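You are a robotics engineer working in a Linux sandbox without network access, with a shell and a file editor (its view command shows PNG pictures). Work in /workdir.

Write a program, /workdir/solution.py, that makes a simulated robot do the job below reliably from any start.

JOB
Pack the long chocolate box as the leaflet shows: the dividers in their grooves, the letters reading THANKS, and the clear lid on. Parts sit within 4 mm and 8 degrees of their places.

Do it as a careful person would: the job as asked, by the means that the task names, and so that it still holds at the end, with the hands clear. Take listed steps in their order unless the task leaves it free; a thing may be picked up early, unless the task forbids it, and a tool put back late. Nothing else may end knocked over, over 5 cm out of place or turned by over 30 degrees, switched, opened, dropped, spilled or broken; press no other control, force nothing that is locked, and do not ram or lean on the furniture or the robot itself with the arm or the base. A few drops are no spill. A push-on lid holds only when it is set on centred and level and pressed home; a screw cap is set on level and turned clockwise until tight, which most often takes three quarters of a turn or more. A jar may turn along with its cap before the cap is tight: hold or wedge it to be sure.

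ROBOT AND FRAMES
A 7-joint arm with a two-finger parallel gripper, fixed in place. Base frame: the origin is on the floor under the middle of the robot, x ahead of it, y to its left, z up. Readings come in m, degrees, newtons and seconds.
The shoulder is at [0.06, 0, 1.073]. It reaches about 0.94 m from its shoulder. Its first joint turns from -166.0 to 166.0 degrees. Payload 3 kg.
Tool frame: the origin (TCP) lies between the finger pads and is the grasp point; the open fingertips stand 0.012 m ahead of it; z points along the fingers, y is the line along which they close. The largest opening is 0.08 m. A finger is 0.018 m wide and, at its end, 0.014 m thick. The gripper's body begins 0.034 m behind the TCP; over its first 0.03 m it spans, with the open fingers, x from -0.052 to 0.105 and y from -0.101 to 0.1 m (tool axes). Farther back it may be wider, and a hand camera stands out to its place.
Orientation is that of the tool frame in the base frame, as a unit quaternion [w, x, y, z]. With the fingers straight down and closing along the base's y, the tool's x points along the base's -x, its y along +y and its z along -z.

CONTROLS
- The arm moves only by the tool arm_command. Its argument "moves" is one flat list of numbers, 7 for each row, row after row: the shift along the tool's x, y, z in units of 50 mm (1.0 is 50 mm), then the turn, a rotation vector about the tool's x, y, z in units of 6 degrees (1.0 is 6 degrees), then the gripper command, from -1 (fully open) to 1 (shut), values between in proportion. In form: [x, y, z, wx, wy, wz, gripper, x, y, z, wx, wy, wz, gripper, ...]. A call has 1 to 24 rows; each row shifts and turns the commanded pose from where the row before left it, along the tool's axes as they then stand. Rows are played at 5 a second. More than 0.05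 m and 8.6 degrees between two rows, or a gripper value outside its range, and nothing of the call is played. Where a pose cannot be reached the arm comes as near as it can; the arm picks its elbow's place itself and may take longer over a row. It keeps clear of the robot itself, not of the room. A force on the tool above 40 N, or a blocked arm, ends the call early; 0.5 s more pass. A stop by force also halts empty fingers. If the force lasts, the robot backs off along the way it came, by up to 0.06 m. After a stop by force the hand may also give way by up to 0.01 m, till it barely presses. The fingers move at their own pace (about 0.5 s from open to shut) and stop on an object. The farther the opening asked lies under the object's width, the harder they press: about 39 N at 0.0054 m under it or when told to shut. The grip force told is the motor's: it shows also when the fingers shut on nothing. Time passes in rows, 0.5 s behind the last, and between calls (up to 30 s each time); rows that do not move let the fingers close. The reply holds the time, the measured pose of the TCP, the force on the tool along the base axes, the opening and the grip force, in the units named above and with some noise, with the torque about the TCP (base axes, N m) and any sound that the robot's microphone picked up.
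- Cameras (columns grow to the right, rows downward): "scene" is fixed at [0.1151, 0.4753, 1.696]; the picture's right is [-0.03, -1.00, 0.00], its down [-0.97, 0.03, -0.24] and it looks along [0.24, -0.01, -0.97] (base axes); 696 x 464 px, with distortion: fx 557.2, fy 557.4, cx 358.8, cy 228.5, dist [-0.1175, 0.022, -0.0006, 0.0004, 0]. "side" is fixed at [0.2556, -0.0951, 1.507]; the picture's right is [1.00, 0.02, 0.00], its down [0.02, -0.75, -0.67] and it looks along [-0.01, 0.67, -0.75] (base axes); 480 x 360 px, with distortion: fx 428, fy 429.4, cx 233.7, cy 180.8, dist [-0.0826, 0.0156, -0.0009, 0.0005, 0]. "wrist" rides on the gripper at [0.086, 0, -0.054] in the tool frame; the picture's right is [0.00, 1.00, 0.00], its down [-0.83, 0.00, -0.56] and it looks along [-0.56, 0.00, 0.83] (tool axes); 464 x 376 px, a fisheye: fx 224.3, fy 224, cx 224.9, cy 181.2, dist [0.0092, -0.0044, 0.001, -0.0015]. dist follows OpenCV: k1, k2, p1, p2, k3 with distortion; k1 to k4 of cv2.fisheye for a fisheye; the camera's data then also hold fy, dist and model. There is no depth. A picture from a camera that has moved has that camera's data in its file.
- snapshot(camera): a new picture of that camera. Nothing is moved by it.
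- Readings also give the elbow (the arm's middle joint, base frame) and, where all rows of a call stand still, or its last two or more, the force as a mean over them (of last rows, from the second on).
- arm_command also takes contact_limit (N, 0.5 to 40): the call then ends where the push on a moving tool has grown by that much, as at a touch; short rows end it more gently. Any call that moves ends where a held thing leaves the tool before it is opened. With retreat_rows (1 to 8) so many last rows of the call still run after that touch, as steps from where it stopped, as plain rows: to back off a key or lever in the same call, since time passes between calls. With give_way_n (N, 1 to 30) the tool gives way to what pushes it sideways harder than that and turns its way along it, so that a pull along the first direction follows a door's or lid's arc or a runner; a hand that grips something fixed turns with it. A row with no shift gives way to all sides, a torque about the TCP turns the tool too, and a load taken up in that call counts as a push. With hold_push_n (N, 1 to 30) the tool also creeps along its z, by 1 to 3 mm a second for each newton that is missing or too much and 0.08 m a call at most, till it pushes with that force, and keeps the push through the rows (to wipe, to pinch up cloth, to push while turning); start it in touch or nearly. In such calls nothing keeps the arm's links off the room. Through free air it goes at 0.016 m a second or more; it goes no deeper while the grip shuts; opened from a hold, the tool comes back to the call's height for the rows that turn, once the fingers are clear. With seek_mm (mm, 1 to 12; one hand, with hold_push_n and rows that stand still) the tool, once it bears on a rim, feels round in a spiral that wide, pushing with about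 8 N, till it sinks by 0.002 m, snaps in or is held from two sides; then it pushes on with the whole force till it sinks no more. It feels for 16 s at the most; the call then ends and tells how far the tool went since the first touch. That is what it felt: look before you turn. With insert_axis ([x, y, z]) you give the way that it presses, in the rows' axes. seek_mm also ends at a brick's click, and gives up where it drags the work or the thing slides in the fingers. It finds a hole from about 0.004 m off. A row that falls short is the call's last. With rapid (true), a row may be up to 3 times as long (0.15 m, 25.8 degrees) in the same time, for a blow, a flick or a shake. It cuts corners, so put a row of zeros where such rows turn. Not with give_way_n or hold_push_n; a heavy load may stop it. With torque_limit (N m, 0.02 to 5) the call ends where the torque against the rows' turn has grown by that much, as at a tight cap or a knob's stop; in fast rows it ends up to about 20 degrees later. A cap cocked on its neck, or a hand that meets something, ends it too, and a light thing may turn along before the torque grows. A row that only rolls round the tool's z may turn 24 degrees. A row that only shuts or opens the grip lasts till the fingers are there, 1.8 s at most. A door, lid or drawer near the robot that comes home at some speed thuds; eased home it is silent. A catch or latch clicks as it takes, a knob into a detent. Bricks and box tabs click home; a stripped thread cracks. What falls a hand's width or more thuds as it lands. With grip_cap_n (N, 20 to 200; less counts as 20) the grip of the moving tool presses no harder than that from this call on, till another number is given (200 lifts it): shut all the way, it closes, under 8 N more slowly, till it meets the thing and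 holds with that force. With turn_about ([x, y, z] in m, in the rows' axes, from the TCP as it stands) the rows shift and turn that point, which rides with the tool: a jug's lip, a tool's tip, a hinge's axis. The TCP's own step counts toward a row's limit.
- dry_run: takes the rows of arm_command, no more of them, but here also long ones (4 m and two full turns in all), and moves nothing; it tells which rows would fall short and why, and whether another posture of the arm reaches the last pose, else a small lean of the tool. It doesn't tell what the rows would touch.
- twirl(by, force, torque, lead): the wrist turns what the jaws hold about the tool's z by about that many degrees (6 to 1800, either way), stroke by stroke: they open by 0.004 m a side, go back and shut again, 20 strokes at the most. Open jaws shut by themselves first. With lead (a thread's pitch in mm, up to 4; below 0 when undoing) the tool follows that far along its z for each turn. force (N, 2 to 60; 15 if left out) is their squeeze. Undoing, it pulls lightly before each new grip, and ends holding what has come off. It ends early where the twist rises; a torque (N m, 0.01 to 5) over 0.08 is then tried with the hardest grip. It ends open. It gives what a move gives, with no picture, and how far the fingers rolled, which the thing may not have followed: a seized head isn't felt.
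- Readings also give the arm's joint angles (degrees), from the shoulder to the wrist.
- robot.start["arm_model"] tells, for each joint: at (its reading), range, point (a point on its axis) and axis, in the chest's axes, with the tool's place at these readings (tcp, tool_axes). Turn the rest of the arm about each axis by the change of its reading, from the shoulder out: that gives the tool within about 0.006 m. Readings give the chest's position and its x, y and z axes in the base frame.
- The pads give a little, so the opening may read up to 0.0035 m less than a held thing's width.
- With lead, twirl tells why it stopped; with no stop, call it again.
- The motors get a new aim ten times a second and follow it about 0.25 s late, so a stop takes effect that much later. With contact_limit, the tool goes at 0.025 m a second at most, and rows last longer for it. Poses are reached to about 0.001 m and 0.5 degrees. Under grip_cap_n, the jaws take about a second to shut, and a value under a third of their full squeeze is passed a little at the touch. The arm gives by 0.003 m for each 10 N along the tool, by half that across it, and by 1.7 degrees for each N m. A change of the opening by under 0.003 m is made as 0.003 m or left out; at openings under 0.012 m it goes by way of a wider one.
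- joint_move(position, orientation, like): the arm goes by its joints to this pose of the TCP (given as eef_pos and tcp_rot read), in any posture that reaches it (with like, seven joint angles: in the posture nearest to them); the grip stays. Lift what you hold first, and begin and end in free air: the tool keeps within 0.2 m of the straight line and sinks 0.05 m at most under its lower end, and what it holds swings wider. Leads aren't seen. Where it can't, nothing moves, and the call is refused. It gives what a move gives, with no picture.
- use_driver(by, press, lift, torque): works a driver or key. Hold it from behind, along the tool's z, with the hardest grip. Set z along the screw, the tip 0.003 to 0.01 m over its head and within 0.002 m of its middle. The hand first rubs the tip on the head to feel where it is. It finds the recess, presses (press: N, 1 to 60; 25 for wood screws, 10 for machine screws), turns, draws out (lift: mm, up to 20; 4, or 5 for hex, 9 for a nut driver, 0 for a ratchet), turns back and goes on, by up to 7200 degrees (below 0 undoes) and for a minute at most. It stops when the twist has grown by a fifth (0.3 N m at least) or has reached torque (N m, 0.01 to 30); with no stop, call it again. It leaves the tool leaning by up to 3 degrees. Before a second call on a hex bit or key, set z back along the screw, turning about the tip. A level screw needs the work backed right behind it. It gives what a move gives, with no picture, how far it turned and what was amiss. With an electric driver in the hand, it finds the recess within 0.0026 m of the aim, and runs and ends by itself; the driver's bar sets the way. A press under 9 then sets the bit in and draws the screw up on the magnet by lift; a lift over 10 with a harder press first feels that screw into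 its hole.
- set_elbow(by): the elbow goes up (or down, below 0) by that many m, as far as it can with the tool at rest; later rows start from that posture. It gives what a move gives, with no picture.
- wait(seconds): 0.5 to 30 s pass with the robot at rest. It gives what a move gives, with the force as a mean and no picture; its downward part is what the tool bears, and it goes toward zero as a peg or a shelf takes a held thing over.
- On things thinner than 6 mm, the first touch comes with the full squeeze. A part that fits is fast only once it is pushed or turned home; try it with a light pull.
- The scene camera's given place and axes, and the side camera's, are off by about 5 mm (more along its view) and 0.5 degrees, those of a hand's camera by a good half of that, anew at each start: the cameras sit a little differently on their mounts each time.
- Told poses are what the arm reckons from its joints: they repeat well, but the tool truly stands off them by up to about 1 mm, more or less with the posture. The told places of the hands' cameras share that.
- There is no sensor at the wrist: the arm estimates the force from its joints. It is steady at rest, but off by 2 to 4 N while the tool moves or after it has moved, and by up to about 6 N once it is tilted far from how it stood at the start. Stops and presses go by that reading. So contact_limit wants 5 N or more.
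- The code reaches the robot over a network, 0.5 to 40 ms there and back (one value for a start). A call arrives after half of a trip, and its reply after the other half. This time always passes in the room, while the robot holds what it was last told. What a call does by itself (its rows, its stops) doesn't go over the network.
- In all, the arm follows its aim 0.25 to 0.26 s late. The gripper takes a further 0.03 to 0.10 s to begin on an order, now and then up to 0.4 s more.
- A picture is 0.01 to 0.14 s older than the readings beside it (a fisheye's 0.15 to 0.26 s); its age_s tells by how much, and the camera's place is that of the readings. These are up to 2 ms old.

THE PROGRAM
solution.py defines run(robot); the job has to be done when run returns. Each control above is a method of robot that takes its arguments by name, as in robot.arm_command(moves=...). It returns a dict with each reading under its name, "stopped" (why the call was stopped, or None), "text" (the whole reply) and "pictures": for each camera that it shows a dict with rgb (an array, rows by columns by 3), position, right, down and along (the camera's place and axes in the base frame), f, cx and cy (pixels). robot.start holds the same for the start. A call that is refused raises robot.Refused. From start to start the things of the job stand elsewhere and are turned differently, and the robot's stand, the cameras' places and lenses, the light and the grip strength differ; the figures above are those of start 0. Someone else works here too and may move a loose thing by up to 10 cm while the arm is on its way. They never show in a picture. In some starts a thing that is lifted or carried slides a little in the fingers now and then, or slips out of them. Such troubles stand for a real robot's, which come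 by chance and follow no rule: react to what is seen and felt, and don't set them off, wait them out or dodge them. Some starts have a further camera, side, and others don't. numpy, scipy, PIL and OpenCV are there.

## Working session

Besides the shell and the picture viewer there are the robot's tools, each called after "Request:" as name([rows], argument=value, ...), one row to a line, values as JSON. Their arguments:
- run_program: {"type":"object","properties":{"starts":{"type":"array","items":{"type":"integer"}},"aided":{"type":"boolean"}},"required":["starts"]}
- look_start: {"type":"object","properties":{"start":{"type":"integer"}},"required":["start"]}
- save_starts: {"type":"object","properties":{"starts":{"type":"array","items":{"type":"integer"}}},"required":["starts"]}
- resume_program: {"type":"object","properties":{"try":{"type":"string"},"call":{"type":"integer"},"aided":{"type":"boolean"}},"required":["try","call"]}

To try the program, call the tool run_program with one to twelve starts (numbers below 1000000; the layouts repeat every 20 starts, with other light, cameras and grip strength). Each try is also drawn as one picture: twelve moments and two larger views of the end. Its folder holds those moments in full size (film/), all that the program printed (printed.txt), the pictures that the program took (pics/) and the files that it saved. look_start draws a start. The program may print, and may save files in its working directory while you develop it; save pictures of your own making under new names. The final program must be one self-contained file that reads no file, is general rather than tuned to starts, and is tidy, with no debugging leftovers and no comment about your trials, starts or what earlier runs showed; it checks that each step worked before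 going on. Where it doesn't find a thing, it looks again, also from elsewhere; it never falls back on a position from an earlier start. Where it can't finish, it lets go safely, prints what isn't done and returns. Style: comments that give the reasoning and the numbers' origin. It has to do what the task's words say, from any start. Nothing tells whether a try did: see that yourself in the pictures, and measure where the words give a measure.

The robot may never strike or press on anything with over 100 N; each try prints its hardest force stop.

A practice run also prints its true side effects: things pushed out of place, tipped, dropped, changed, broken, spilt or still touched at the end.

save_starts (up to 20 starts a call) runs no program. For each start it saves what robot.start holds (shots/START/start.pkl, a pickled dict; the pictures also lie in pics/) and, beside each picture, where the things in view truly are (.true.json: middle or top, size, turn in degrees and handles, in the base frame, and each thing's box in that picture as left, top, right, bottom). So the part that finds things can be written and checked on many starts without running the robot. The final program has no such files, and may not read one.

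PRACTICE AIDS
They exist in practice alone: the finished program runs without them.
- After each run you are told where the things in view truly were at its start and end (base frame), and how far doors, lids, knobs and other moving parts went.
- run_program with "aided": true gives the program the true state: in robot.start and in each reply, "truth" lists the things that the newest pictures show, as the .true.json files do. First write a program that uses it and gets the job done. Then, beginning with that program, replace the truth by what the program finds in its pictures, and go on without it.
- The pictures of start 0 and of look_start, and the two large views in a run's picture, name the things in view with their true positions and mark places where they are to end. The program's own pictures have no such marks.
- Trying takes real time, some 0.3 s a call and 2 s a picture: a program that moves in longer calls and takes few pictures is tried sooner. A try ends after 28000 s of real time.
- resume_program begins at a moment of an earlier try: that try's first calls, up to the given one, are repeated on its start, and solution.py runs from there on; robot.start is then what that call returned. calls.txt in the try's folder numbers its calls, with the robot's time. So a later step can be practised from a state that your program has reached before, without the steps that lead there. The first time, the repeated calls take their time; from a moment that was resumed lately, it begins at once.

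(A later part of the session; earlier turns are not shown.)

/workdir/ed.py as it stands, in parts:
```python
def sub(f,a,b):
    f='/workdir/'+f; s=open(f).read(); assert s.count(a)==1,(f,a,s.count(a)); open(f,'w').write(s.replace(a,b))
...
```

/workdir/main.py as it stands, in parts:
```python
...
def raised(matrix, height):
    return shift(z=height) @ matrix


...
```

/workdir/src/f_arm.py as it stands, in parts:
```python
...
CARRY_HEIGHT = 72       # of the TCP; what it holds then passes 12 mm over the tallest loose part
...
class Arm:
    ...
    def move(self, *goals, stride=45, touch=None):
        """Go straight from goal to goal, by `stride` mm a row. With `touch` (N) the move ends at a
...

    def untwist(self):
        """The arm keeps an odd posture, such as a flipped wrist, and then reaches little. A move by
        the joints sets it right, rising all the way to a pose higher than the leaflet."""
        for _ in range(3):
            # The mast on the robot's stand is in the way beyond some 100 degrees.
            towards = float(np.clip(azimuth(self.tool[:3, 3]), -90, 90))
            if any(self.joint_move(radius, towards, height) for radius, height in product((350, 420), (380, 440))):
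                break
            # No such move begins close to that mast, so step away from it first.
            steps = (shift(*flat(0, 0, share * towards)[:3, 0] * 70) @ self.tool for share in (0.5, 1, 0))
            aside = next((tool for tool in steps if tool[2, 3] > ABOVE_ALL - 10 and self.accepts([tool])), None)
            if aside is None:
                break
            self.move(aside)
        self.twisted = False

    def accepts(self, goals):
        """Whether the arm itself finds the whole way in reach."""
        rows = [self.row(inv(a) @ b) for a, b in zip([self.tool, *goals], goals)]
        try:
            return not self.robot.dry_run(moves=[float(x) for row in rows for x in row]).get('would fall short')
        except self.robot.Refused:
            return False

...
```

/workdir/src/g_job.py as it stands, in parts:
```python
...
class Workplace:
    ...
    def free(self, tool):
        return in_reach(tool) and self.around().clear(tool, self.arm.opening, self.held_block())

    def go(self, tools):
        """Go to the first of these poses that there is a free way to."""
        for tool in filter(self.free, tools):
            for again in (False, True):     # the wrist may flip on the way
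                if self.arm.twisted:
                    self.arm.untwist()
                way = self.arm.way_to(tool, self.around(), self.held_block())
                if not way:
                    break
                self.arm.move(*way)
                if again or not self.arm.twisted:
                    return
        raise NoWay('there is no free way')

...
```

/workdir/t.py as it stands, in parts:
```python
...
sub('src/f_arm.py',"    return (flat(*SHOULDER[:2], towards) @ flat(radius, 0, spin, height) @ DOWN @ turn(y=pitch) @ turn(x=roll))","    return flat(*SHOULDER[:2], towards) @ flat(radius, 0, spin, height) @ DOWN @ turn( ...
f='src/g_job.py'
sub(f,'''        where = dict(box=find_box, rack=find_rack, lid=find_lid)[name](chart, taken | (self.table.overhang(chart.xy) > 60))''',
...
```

```bash
cd /workdir && sed -n 400,770p src/h_pack.py
```

```text
        return None

    def edge_holds(self, card):
        """The free holds from edge to edge, with a corner of the fingertips near the card's rim. With
        each comes a turn of the card's frame that has x between the fingers and z towards that rim."""
        for flip in [flip @ quarter for quarter in (turn(), turn(y=90)) for flip in FLIPS]:
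            frame, rim = card @ flip, np.abs(flip[:3, 2]) @ CARD
            hinge, rise = frame[:3, 0], frame[2, 2]
            if abs(hinge[2]) > 0.5 or rise < -0.15:
                continue
            ahead = np.cross(hinge, (0, 0, 1)) / np.hypot(*hinge[:2])
            axes = np.column_stack([ahead, hinge, np.cross(ahead, hinge)])
            width = 2 * np.abs(flip[:3, 0]) @ CARD
            pitches = (25, -15, 35, -22, 10, 2, -2)
            for pitch, inset in (*product(pitches, (8, 4)), *product(pitches, (15, 22))):
                # Where the card lies flat, the corner comes right down on what it lies on.
                for depth in (1.8,) if rise < 0.15 else (4, 1.8):
                    corner = raised(pose(apply(frame, (0, 0, rim - inset)), axes), -depth)
                    tool = corner @ DOWN @ turn(y=pitch) @ shift(9 * np.sign(pitch), 0, -12)
                    if all(self.feasible(raised(tool, 3), width + more, 'divider') for more in (12, 0)):
                        yield flip, inv(card) @ tool
                        break

    def edge_moves(self, card, rests, by_sides=False):
        """The holds by its ends, or also by its long sides, that bring a divider to one of these
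        resting poses; each with that pose."""
        holds = [(flip, hold) for flip, hold in self.edge_holds(card) if by_sides or abs(flip[0, 0]) > 0.5]
        for rest in rests:
            moves = ((hold, way @ inv(flip)) for way in both_ways(rest) for flip, hold in holds)
            yield from islice(((hold, goal) for hold, goal in moves
                               if tilt_of(goal @ hold @ DOWN) < 55 and self.feasible(goal @ hold, 50, 'divider')), 1)

    def leaning_rests(self, card):
        """Against the rack's plate, clear of its frames and at 27 degrees: a steeper divider slides off."""
        sides = [turn(z=side) @ shift(along, PLATE[0]) for side in (90, -90) for along in (18, -18, 54, -54)]
        for spot in sides + [turn(z=end) @ shift(0, PLATE[1]) for end in (0, 180)]:
            edge = raised(self.parts['rack'] @ spot, 2 * PLATE[2] + 1.5)
            if distance(edge, card) > 20 and self.table.bare_share(edge @ shift(y=22), 20, 8) > 0.7:
                yield edge @ turn(x=63) @ shift(0, CARD[1], -8.5)

    def plan_by_edges(self, card):
        """This near the table the hand can tip by some 70 degrees: too little to stand a lying divider
        up at once. So it is first leaned on the rack, and before that, if need be, laid elsewhere.
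        Returns the next hold and the pose to let go in, or None."""
        spots = [flat(*spot, azimuth(spot) + spin) for spot in self.free_spots('divider', card[:2, 3])
                 for spin in range(0, 360, 30)]
        upright = [raised(spot, CARD[2] + 0.5) for spot in spots]
        lying = [raised(spot, 6) @ turn(x=90) for spot in spots]
        leaning = [rest for rest in self.leaning_rests(card) if any(self.edge_moves(rest, upright))]
        detours = ((hold, goal) for hold, goal in islice(self.edge_moves(card, lying, by_sides=True), 30)
                   if any(self.edge_moves(raised(goal, -5), leaning)))
        return next(chain(self.edge_moves(card, upright), self.edge_moves(card, leaning), detours), None)

    def fetch_fallen_divider(self):
        """Unless it has fallen home. Only one that lies too flat to be taken by its faces is taken by its edges."""
        for _ in range(5):
            self.arm.set_opening(80)
            card = self.measure_divider(self.origin)
            if self.tick_off(card):
                return
            plan = self.plan_by_faces(card)
            if plan:
                self.go_and_pick('divider', *plan)
                self.jolted = True
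                return
            plan = self.plan_by_edges(card)
            if plan is None:
                raise Trouble('there is no way to take the fallen divider')
            hold, goal = plan
            self.go_and_pick('divider', card, hold, span('divider', hold) + 12, grazing=True)
            self.set_down([goal], span('divider', hold) + 12)
        raise Trouble('the fallen divider could not be stood up')

    def tick_off(self, card):
        """If a measured divider sits in a groove or a slot, note that; returns whether it does."""
        for (filled, index, place), flip in product(self.empty_seats(), FLIPS):
            if in_place(card @ flip, place):
                filled.add(index)
                del self.parts['divider']
                return True
        return False

    def place_divider(self, index):
        if 'divider' in self.parts:
            self.fetch_fallen_divider()
        if index in self.grooves:
            return
        if not self.held:
            self.fetch_divider(index)
        if self.jolted:
            self.regrip_divider(index)
        # With the ends taking turns, one nudge makes up for the other.
        self.insert('divider', partial(groove, index=index), True, 14, ENDS[::-1] if index % 2 else ENDS)
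        # It counts as a stray one till it has been seen in its groove, from both sides.
        tool, self.parts['divider'] = raised(self.arm.tool, -20), groove(self.parts['box'], index)
        views = [self.look_over(tool, aside) for aside in (45, -45)]
        place = groove(self.refit('box', views[-1]), index)
        card, score = best_of(improve(self.clues_in(views), seat_guesses(place)))
        if score < 0.16 or not self.tick_off(card):
            raise Trouble('the divider did not show in its groove')

    # -- letters

    def letter_places(self, letter):
        return both_ways(cell(self.parts['box'], letter))[:1 + (letter in TWO_WAY)]

    def plan_letter(self, letter, where):
        """A hold across the letter's height, so that the fingers come down over the box's walls and
        not on the dividers; or None."""
        if tilt_of(where) > 40:
            return None
        holds = [from_above(LETTER[2], 11, pitch) for pitch in (0, 10, -10, 20, -20)]
        return self.plan_hold('letter', letter, where, holds, (42, 38), self.letter_places(letter))

    def free_spots(self, name, near):
        """Bare places on the table to put a part down, the nearest first."""
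        spots = self.table.open_spots(45)
        points = np.column_stack([spots, np.full(len(spots), 5)])
        spots = spots[np.min([block.gap(points) for block in self.others(name)], 0) > 50]
        radius = np.linalg.norm(spots - SHOULDER[:2], axis=1)
        picked = []
        for spot in spots[np.argsort(np.linalg.norm(spots - near, axis=1) + 2 * np.abs(radius - 480).clip(120))]:
            if all(np.linalg.norm(spot - other) > 55 for other in picked):
                picked.append(spot)
        return picked[:14]

    def can_take(self, name, where, hold):
        return all(self.feasible(where @ hold, span(name, hold) + more, name) for more in (12, -4))

    def can_go_on(self, letter, drop):
        """Whether a letter that is let go like this can then go into the box or be tipped."""
        rest = at_rest(drop, LETTER)
        return (self.plan_letter(letter, rest) is not None
                or any(self.can_take(letter, rest, hold) for hold, _ in tipping_moves(rest)))

    def letter_drops(self, letter, hold, pitch, spin, spots):
        """Poses to let go of a letter in, with the hand at that pitch and as near that spin as may be."""
        for spot, heading in product(spots, sorted(range(100, 380, 30), key=lambda heading: abs(heading - spin))):
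            drop = flat(*spot, azimuth(spot) + heading) @ DOWN @ turn(y=pitch) @ pose(axes=hold[:3, :3].T)
            drop = raised(drop, 0.7 - foot_of(drop))
            if self.feasible(drop @ hold, 54, letter) and self.can_go_on(letter, drop):
                yield drop

    def plan_shift(self, letter, where):
        """For a letter that can't go straight into the box: a hold, and some poses to let go of it in."""
        spots = self.free_spots(letter, where[:2, 3])
        for hold, pitch in tipping_moves(where) + carrying_moves(where):
            if self.can_take(letter, where, hold):
                drops = list(islice(self.letter_drops(letter, hold, pitch, polar(where @ hold)[3], spots), 20))
                if drops:
                    return hold, drops
        raise Trouble(f'there is no way to take the {letter}')

    def take_letter(self, letter, where, read, hold):
        self.arm.set_opening(span(letter, hold) + 12)
        view, aloft = self.look_over(where @ hold), self.aloft(where)
        if aloft:
            view.be_picky(letter)
        sigma = np.where(np.abs(where[2, :3]) > 0.7, 0.3, 1.5)      # it can't have moved up or down
        seen, share = fit(letter_model(letter, read), [view], where, (*sigma, *(0.6 / sigma)),
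                          self.blocks('box', 'rack', 'leaflet'), 6)
        if share < (0.3 if aloft else 0.5):
            raise Missing(letter)
        self.pick(letter, seen, hold)
        self.jolted = tilt_of(seen) % 90 > 5        # a propped letter's tilt is only roughly known
        self.lift()

    def fetch_letter(self, letter):
        """Unless it has fallen home."""
        for _ in range(5):
            self.arm.set_opening(80)
            where, read = self.measure_letter(letter)
            if read and any(in_place(where, place) for place in self.letter_places(letter)):
                self.cells.add(letter)
                del self.parts[letter]
                return
            hold = self.plan_letter(letter, where) if read and not self.aloft(where) else None
            if hold is not None:
                self.take_letter(letter, where, read, hold)
                return
            hold, drops = self.plan_shift(letter, where)
            self.take_letter(letter, where, read, hold)
            self.set_down(drops, 54)
        raise Trouble(f'the {letter} could not be turned up')

    def place_letter(self, letter):
        place_in = partial(cell, letter=letter)
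        if letter not in self.cells and not self.held:
            self.fetch_letter(letter)
        if self.held:
            self.insert('letter', place_in, letter in TWO_WAY, 38)
            self.cells.add(letter)
        if self.needs_redoing(f'the letter {letter}', self.shows(Model(stroke_edges(letter)), place_in, 0.7)):
            self.cells.remove(letter)
            self.take_out(letter, place_in(self.parts['box']))

    # -- lid

    def plan_lid(self, lid):
        holds = [from_above(LID[2], 16, pitch) for pitch in (0, 10, -10)]
        return self.plan_hold('lid', 'lid', lid, holds, (60, 62), both_ways(lid_seat(self.parts['box'])))

    def fetch_lid(self):
        if self.plan_lid(self.parts['lid']) is None:
            self.slide_lid()
        hold = self.plan_lid(self.parts['lid'])
        self.arm.set_opening(60)
        lid = self.refit('lid', self.look_over(self.parts['lid'] @ hold))
        self.pick('lid', lid, hold)
        self.lift()

    def plan_roll(self, lid):
        """For a lid on its back or side: the arc on which the fingertips, pressed onto an upper edge,
        roll it onto its next face; or None. It topples at 68 degrees from its back, 41 from its side."""
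        width, radius = np.abs(resting_face(lid)[:3, 1:3].T) @ LID * (1, 2) - (0, 1.5)
        angles = np.radians(np.linspace(0, 72 if tilt_of(lid) > 135 else 47, 9))
        for pitch, side, spin in product((0, -10, -17), (90, -90), (0, 180)):
            edge = flat(*lid[:2, 3], heading_of(lid) + side) @ shift(width)
            hand = turn(z=spin) @ DOWN @ turn(y=pitch) @ shift(z=-12)
            arc = [edge @ shift(2 + radius * np.sin(angle), 0, radius * np.cos(angle)) for angle in angles]
            way = [point @ hand for point in (*arc, arc[-1] @ shift(12))]
            if (edge[:3, 0] @ lid[:3, 2] < 0.5 and self.table.bare_share(edge @ shift(20), 18, LID[0]) > 0.8
                    and all(self.feasible(tool, 50, 'lid') for tool in way)):
                return way
        return None

    def plan_lid_shift(self, lid):
        """A hold on a fallen lid, with the hand aslant if need be; the grip that the pads make of
        it; and a pose to set it down in, where there is most room."""
        face = resting_face(lid)
        top, strips = np.abs(face[:3, 2]) @ LID, self.table.open_strips(85, 45)
        for lean, pitch, spin in product((0, 10, -10, 20, -20, 30, -30), (0, 10, -10), (0, 180)):
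            square = face @ turn(z=spin) @ from_above(top, 16, pitch)
            for strip in strips if self.can_take('lid', lid, turn(x=lean) @ square) else ():
                goal = raised(strip, top + 1) @ inv(face)
                if self.can_take('lid', goal, square) and self.plan_lid(raised(strip, LID[2])) is not None:
                    return turn(x=lean) @ square, inv(square), goal
        raise Trouble('there is no way to take the fallen lid')

    def right_lid(self):
        """Stand a lid that has fallen, or sits askew on the box, on the table again."""
        for _ in range(6):
            self.arm.set_opening(80)
            lid = self.measure_lid()
            rest = at_rest(lid, LID)
            lying = tilt_of(lid @ inv(rest)) < 4 and lid[2, 3] < rest[2, 3] + 4
            if lying and tilt_of(lid) < 45:
                self.parts['lid'], self.lid_astray = rest, False
                return
            self.survey()
            lid = self.parts['lid'] = rest if lying else lid
            way = lying and self.plan_roll(lid)
            if way:
                self.arm.set_opening(50)
                self.go([hover(way[0])])
                self.descend('lid', raised(way[0], 4))
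                self.arm.move(*way, stride=2, touch=2 * TOUCH)
                self.lift()
            else:
                hold, grip, goal = self.plan_lid_shift(lid)
                self.go_and_pick('lid', lid, hold, span('lid', hold) + 12)
                self.grip = grip
                self.set_down([goal], span('lid', hold) + 12)
        raise Trouble('the lid could not be turned up')

    def place_lid(self):
        if not self.held:
            if self.lid_astray:
                self.right_lid()
            self.fetch_lid()
        self.insert('lid', lid_seat, True, 62)
        self.parts['lid'], self.lid_astray = lid_seat(self.parts['box']), True
        if self.needs_redoing('the lid', self.closed()):
            raise Trouble('the lid did not show in its place')

    def closed(self):
        """Whether the lid shows in its place, with the word under it. The box's walls can't be
        made out through the lid, so the letters tell where the box is."""
        box = self.parts['box']
        for back in (60, 30):
            view = self.look_from(box @ flat(0, 0, spin, 115) @ shift(-back) @ DOWN for spin in (90, -90, 0, 180))
            offsets = []
            for letter in WORD:
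                where, share = fit(Model(stroke_edges(letter)), [view], cell(box, letter), (2, 2, 1, 1, 1, 2), reach=6)
                if share > 0.7:
                    offsets.append((where - cell(box, letter))[:3, 3])
            if len(offsets) > 3:        # glare or the ribbon may hide one or two
                seat = lid_seat(shift(*np.mean(offsets, 0)[:2]) @ box)
                lid, share = fit_lid(view, seat, (2, 2, 2, 1, 1, 1))
                if share > 0.5 and in_place(lid, seat):
                    return True
        return False

    # -- the whole

    def put_back(self):
        """Set the held part down where it came from or, failing that, on what is right under it."""
        opening = span(self.held, self.hold) + 12
        try:
            self.set_down([raised(self.origin, 1)], opening)
        except NoWay:
            self.arm.move(raised(self.arm.tool, 15 - self.arm.tool[2, 3]), stride=3, touch=TOUCH)
            self.parts[self.held] = levelled(self.arm.tool @ self.grip)
            self.release(opening)

    def recover(self, trouble):
        """Find out how things stand after a trouble."""
        name = self.held
        if isinstance(trouble, Missing):
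            self.search(trouble.name)
        elif name and isinstance(trouble, Slipped):
            self.parts[name] = flat(*self.arm.tool[:2, 3], heading_of(self.arm.tool @ self.grip), half_size(name)[2])
            self.release(span(name, self.hold) + 12)
            self.lid_astray = name == 'lid'
            if name in WORD:
                self.search(name)
        elif name == 'divider' and span(name, self.hold) < 2 * CARD[2] - 5:
            self.jolted = True      # held by its faces, it can be taken anew without being let go
        elif name:
            self.put_back()
        elif isinstance(trouble, NoWay) and self.arm.tool[2, 3] > ABOVE_ALL - 10:
            self.arm.untwist()      # up there, nothing but its posture hinders it

    def attempt(self, action, *arguments):
        """Begin a step again after each trouble, a few times; returns whether it was done."""
        last = None
        for _ in range(10):
            try:
                if last:
                    self.recover(last)
                action(*arguments)
                return True
            except (Trouble, ValueError, cv2.error) as trouble:     # the latter two: a fit with nothing to fit
                print(f'Trouble: {trouble}.')
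                last = trouble
        self.let_go()
        return False

    def let_go(self):
        with suppress(Trouble):
            if self.held and self.arm.width > EMPTY:
                self.put_back()
        with suppress(Trouble):
            self.release(self.arm.width + 12)

    def pack(self):
        """Each stage has to be complete before the next; returns what is not done."""
        if not self.attempt(self.survey):
            return ['anything, since the parts were not found']
        divided = all(self.attempt(self.place_divider, index) for index in range(5))
        undone = [f'divider {i + 1}' for i in range(5) if i not in self.grooves]
        if self.rack_home and not self.attempt(self.slide_rack, *self.rack_home):
            undone.append('the rack back where it stood')
        # A letter that is hemmed in by others gets a second turn.
        for letter in 2 * WORD if divided else ():
            if letter not in self.cells:
                self.attempt(self.place_letter, letter)
        undone += [f'the letter {letter}' for letter in WORD if letter not in self.cells]
        if len(self.cells) < len(WORD) or not self.attempt(self.place_lid):
            undone.append('the lid')
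        return undone + [f'the check of {label}' for label in sorted(self.doubts)]


def run(robot):
    undone = Packer(robot).pack()
    print(f'Not done: {", ".join(undone)}.' if undone else 'The box is packed.')
```

```bash
cd /workdir && cat ed.py && python - <<'E'
from ed import *
sub('src/g_job.py', '''    def go(self, tools):
''', '''    def untwist(self):
        """A move by the joints may sink by 50 mm, so the hand first rises, as far as there is room."""
        here = self.arm.tool
        for height in (CARRY_HEIGHT + 50, CARRY_HEIGHT + 25, CARRY_HEIGHT):
            tool = raised(here, height - here[2, 3])
            if height > here[2, 3] and self.free(tool) and self.arm.accepts([tool]):
                self.arm.move(tool, stride=15)
                break
        self.arm.untwist()

    def go(self, tools):
''')
sub('src/g_job.py', '''                if self.arm.twisted:
                    self.arm.untwist()
''', '''                if self.arm.twisted:
                    self.untwist()
''')
E
python build.py log && cat dev/log.py | head -60 && cat tr.sh
```

```text
def sub(f,a,b):
    f='/workdir/'+f; s=open(f).read(); assert s.count(a)==1,(f,a,s.count(a)); open(f,'w').write(s.replace(a,b))
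def cut(f,a,b,new=''):
    f='/workdir/'+f; s=open(f).read(); assert s.count(a)==1,(f,a,s.count(a)); i=s.index(a); j=s.index(b,i+1) if b else len(s); open(f,'w').write(s[:i]+new+s[j:])
import pickle as _pk, traceback as _tb, copy as _cp
_LOG=[]; _N=[0]; _CALL=[0]
_look=Workplace.look
def _lk(self,*a,**k):
    v=_look(self,*a,**k); _N[0]+=1; v.number=_N[0]; v.opening=self.arm.width; v.gain=np.median(v.rgb[100:250,100:350].reshape(-1,3)/np.maximum(v.picture['rgb'][100:250,100:350].reshape(-1,3),1),0); return v
Workplace.look=_lk
_mv=Arm.move
def _move(self,*g,**k):
    try: return _mv(self,*g,**k)
    finally:
        with open('trace.txt','a') as o: o.write(f"      miss {six_of(inv(g[-1])@self.tool).round(1)}\n")
Arm.move=_move
_fit=fit
def fit(model,views,guess,sigma,blocks=(),reach=8):
    vs=[(v.number,v.opening,v.mount.copy(),v.gain) for v in views]
    r=_fit(model,views,guess,sigma,blocks,reach)
    _LOG.append(dict(model=dict(model.__dict__,blocks=[(b.frame,b.half) for b in model.blocks]),views=vs,guess=guess,sigma=sigma,blocks=[(b.frame,b.half) for b in blocks],reach=reach,out=r,caller='/'.join(f.name for f in _tb.extract_stack()[-4:-1])))
    return r
_STATE=[]
_att=Packer.attempt
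def attempt(self,action,*a):
    _STATE.append(dict(call=_CALL[0],what=(action.__name__,*a),parts=dict(self.parts),grooves=set(self.grooves),cells=set(self.cells),slots=set(self.slots),mount=self.mount,tool=self.arm.tool,bare=self.table and self.table.bare,centre=self.centre))
    return _att(self,action,*a)
Packer.attempt=attempt
_run=run
class _R:
    def __init__(s,r): s._r=r; s.start=r.start; s.Refused=r.Refused
    def __getattr__(s,n):
        def f(**k):
            r=getattr(s._r,n)(**k); _CALL[0]+=1
            with open('trace.txt','a') as o:
                o.write(f"{_CALL[0]} pic{_N[0]+(n=='snapshot')} {n} {'/'.join(f.name for f in _tb.extract_stack()[7:-1] if f.name not in ('attempt','_move','play','_lk','look','<genexpr>'))} rows={len(k.get('moves',[]))//7} t={r.get('time_s')} p={r.get('eef_pos')} f={r.get('force')} w={r.get('grip_width')} J5={[round(q) for q in r.get('joint angles') or [0]]} {r.get('stopped') or ''} {r['text'][:200] if r.get('would fall short') else ''} {r.get('sound') or r.get('sounds') or ''}\n")
            return r
        return f
def run(robot):
    np.set_printoptions(suppress=True,linewidth=200)
    open('trace.txt','w').close()
    try: _run(_R(robot))
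    finally: _pk.dump(_LOG,open('fits.pkl','wb')); _pk.dump(_STATE,open('state.pkl','wb'))
#!/bin/bash
# tr.sh run first last
grep -v dry_run /workdir/runs/$1/trace.txt | paste -sd' ' | sed 's/ \([0-9]* pic[0-9]\)/\n\1/g' | sed 's/arm_command //; s/  */ /g; s/rows=0 t=None.*//; s/place_[a-z]*\///; s/: the force on the tool changed by as much as was asked[^m]*mm[^m]*/ TOUCH /; s/look_over\/look_from/lo/; s/\/move//' | awk -v a=$2 -v b=$3 '$1>=a && $1<=b' | cut -c1-220
```

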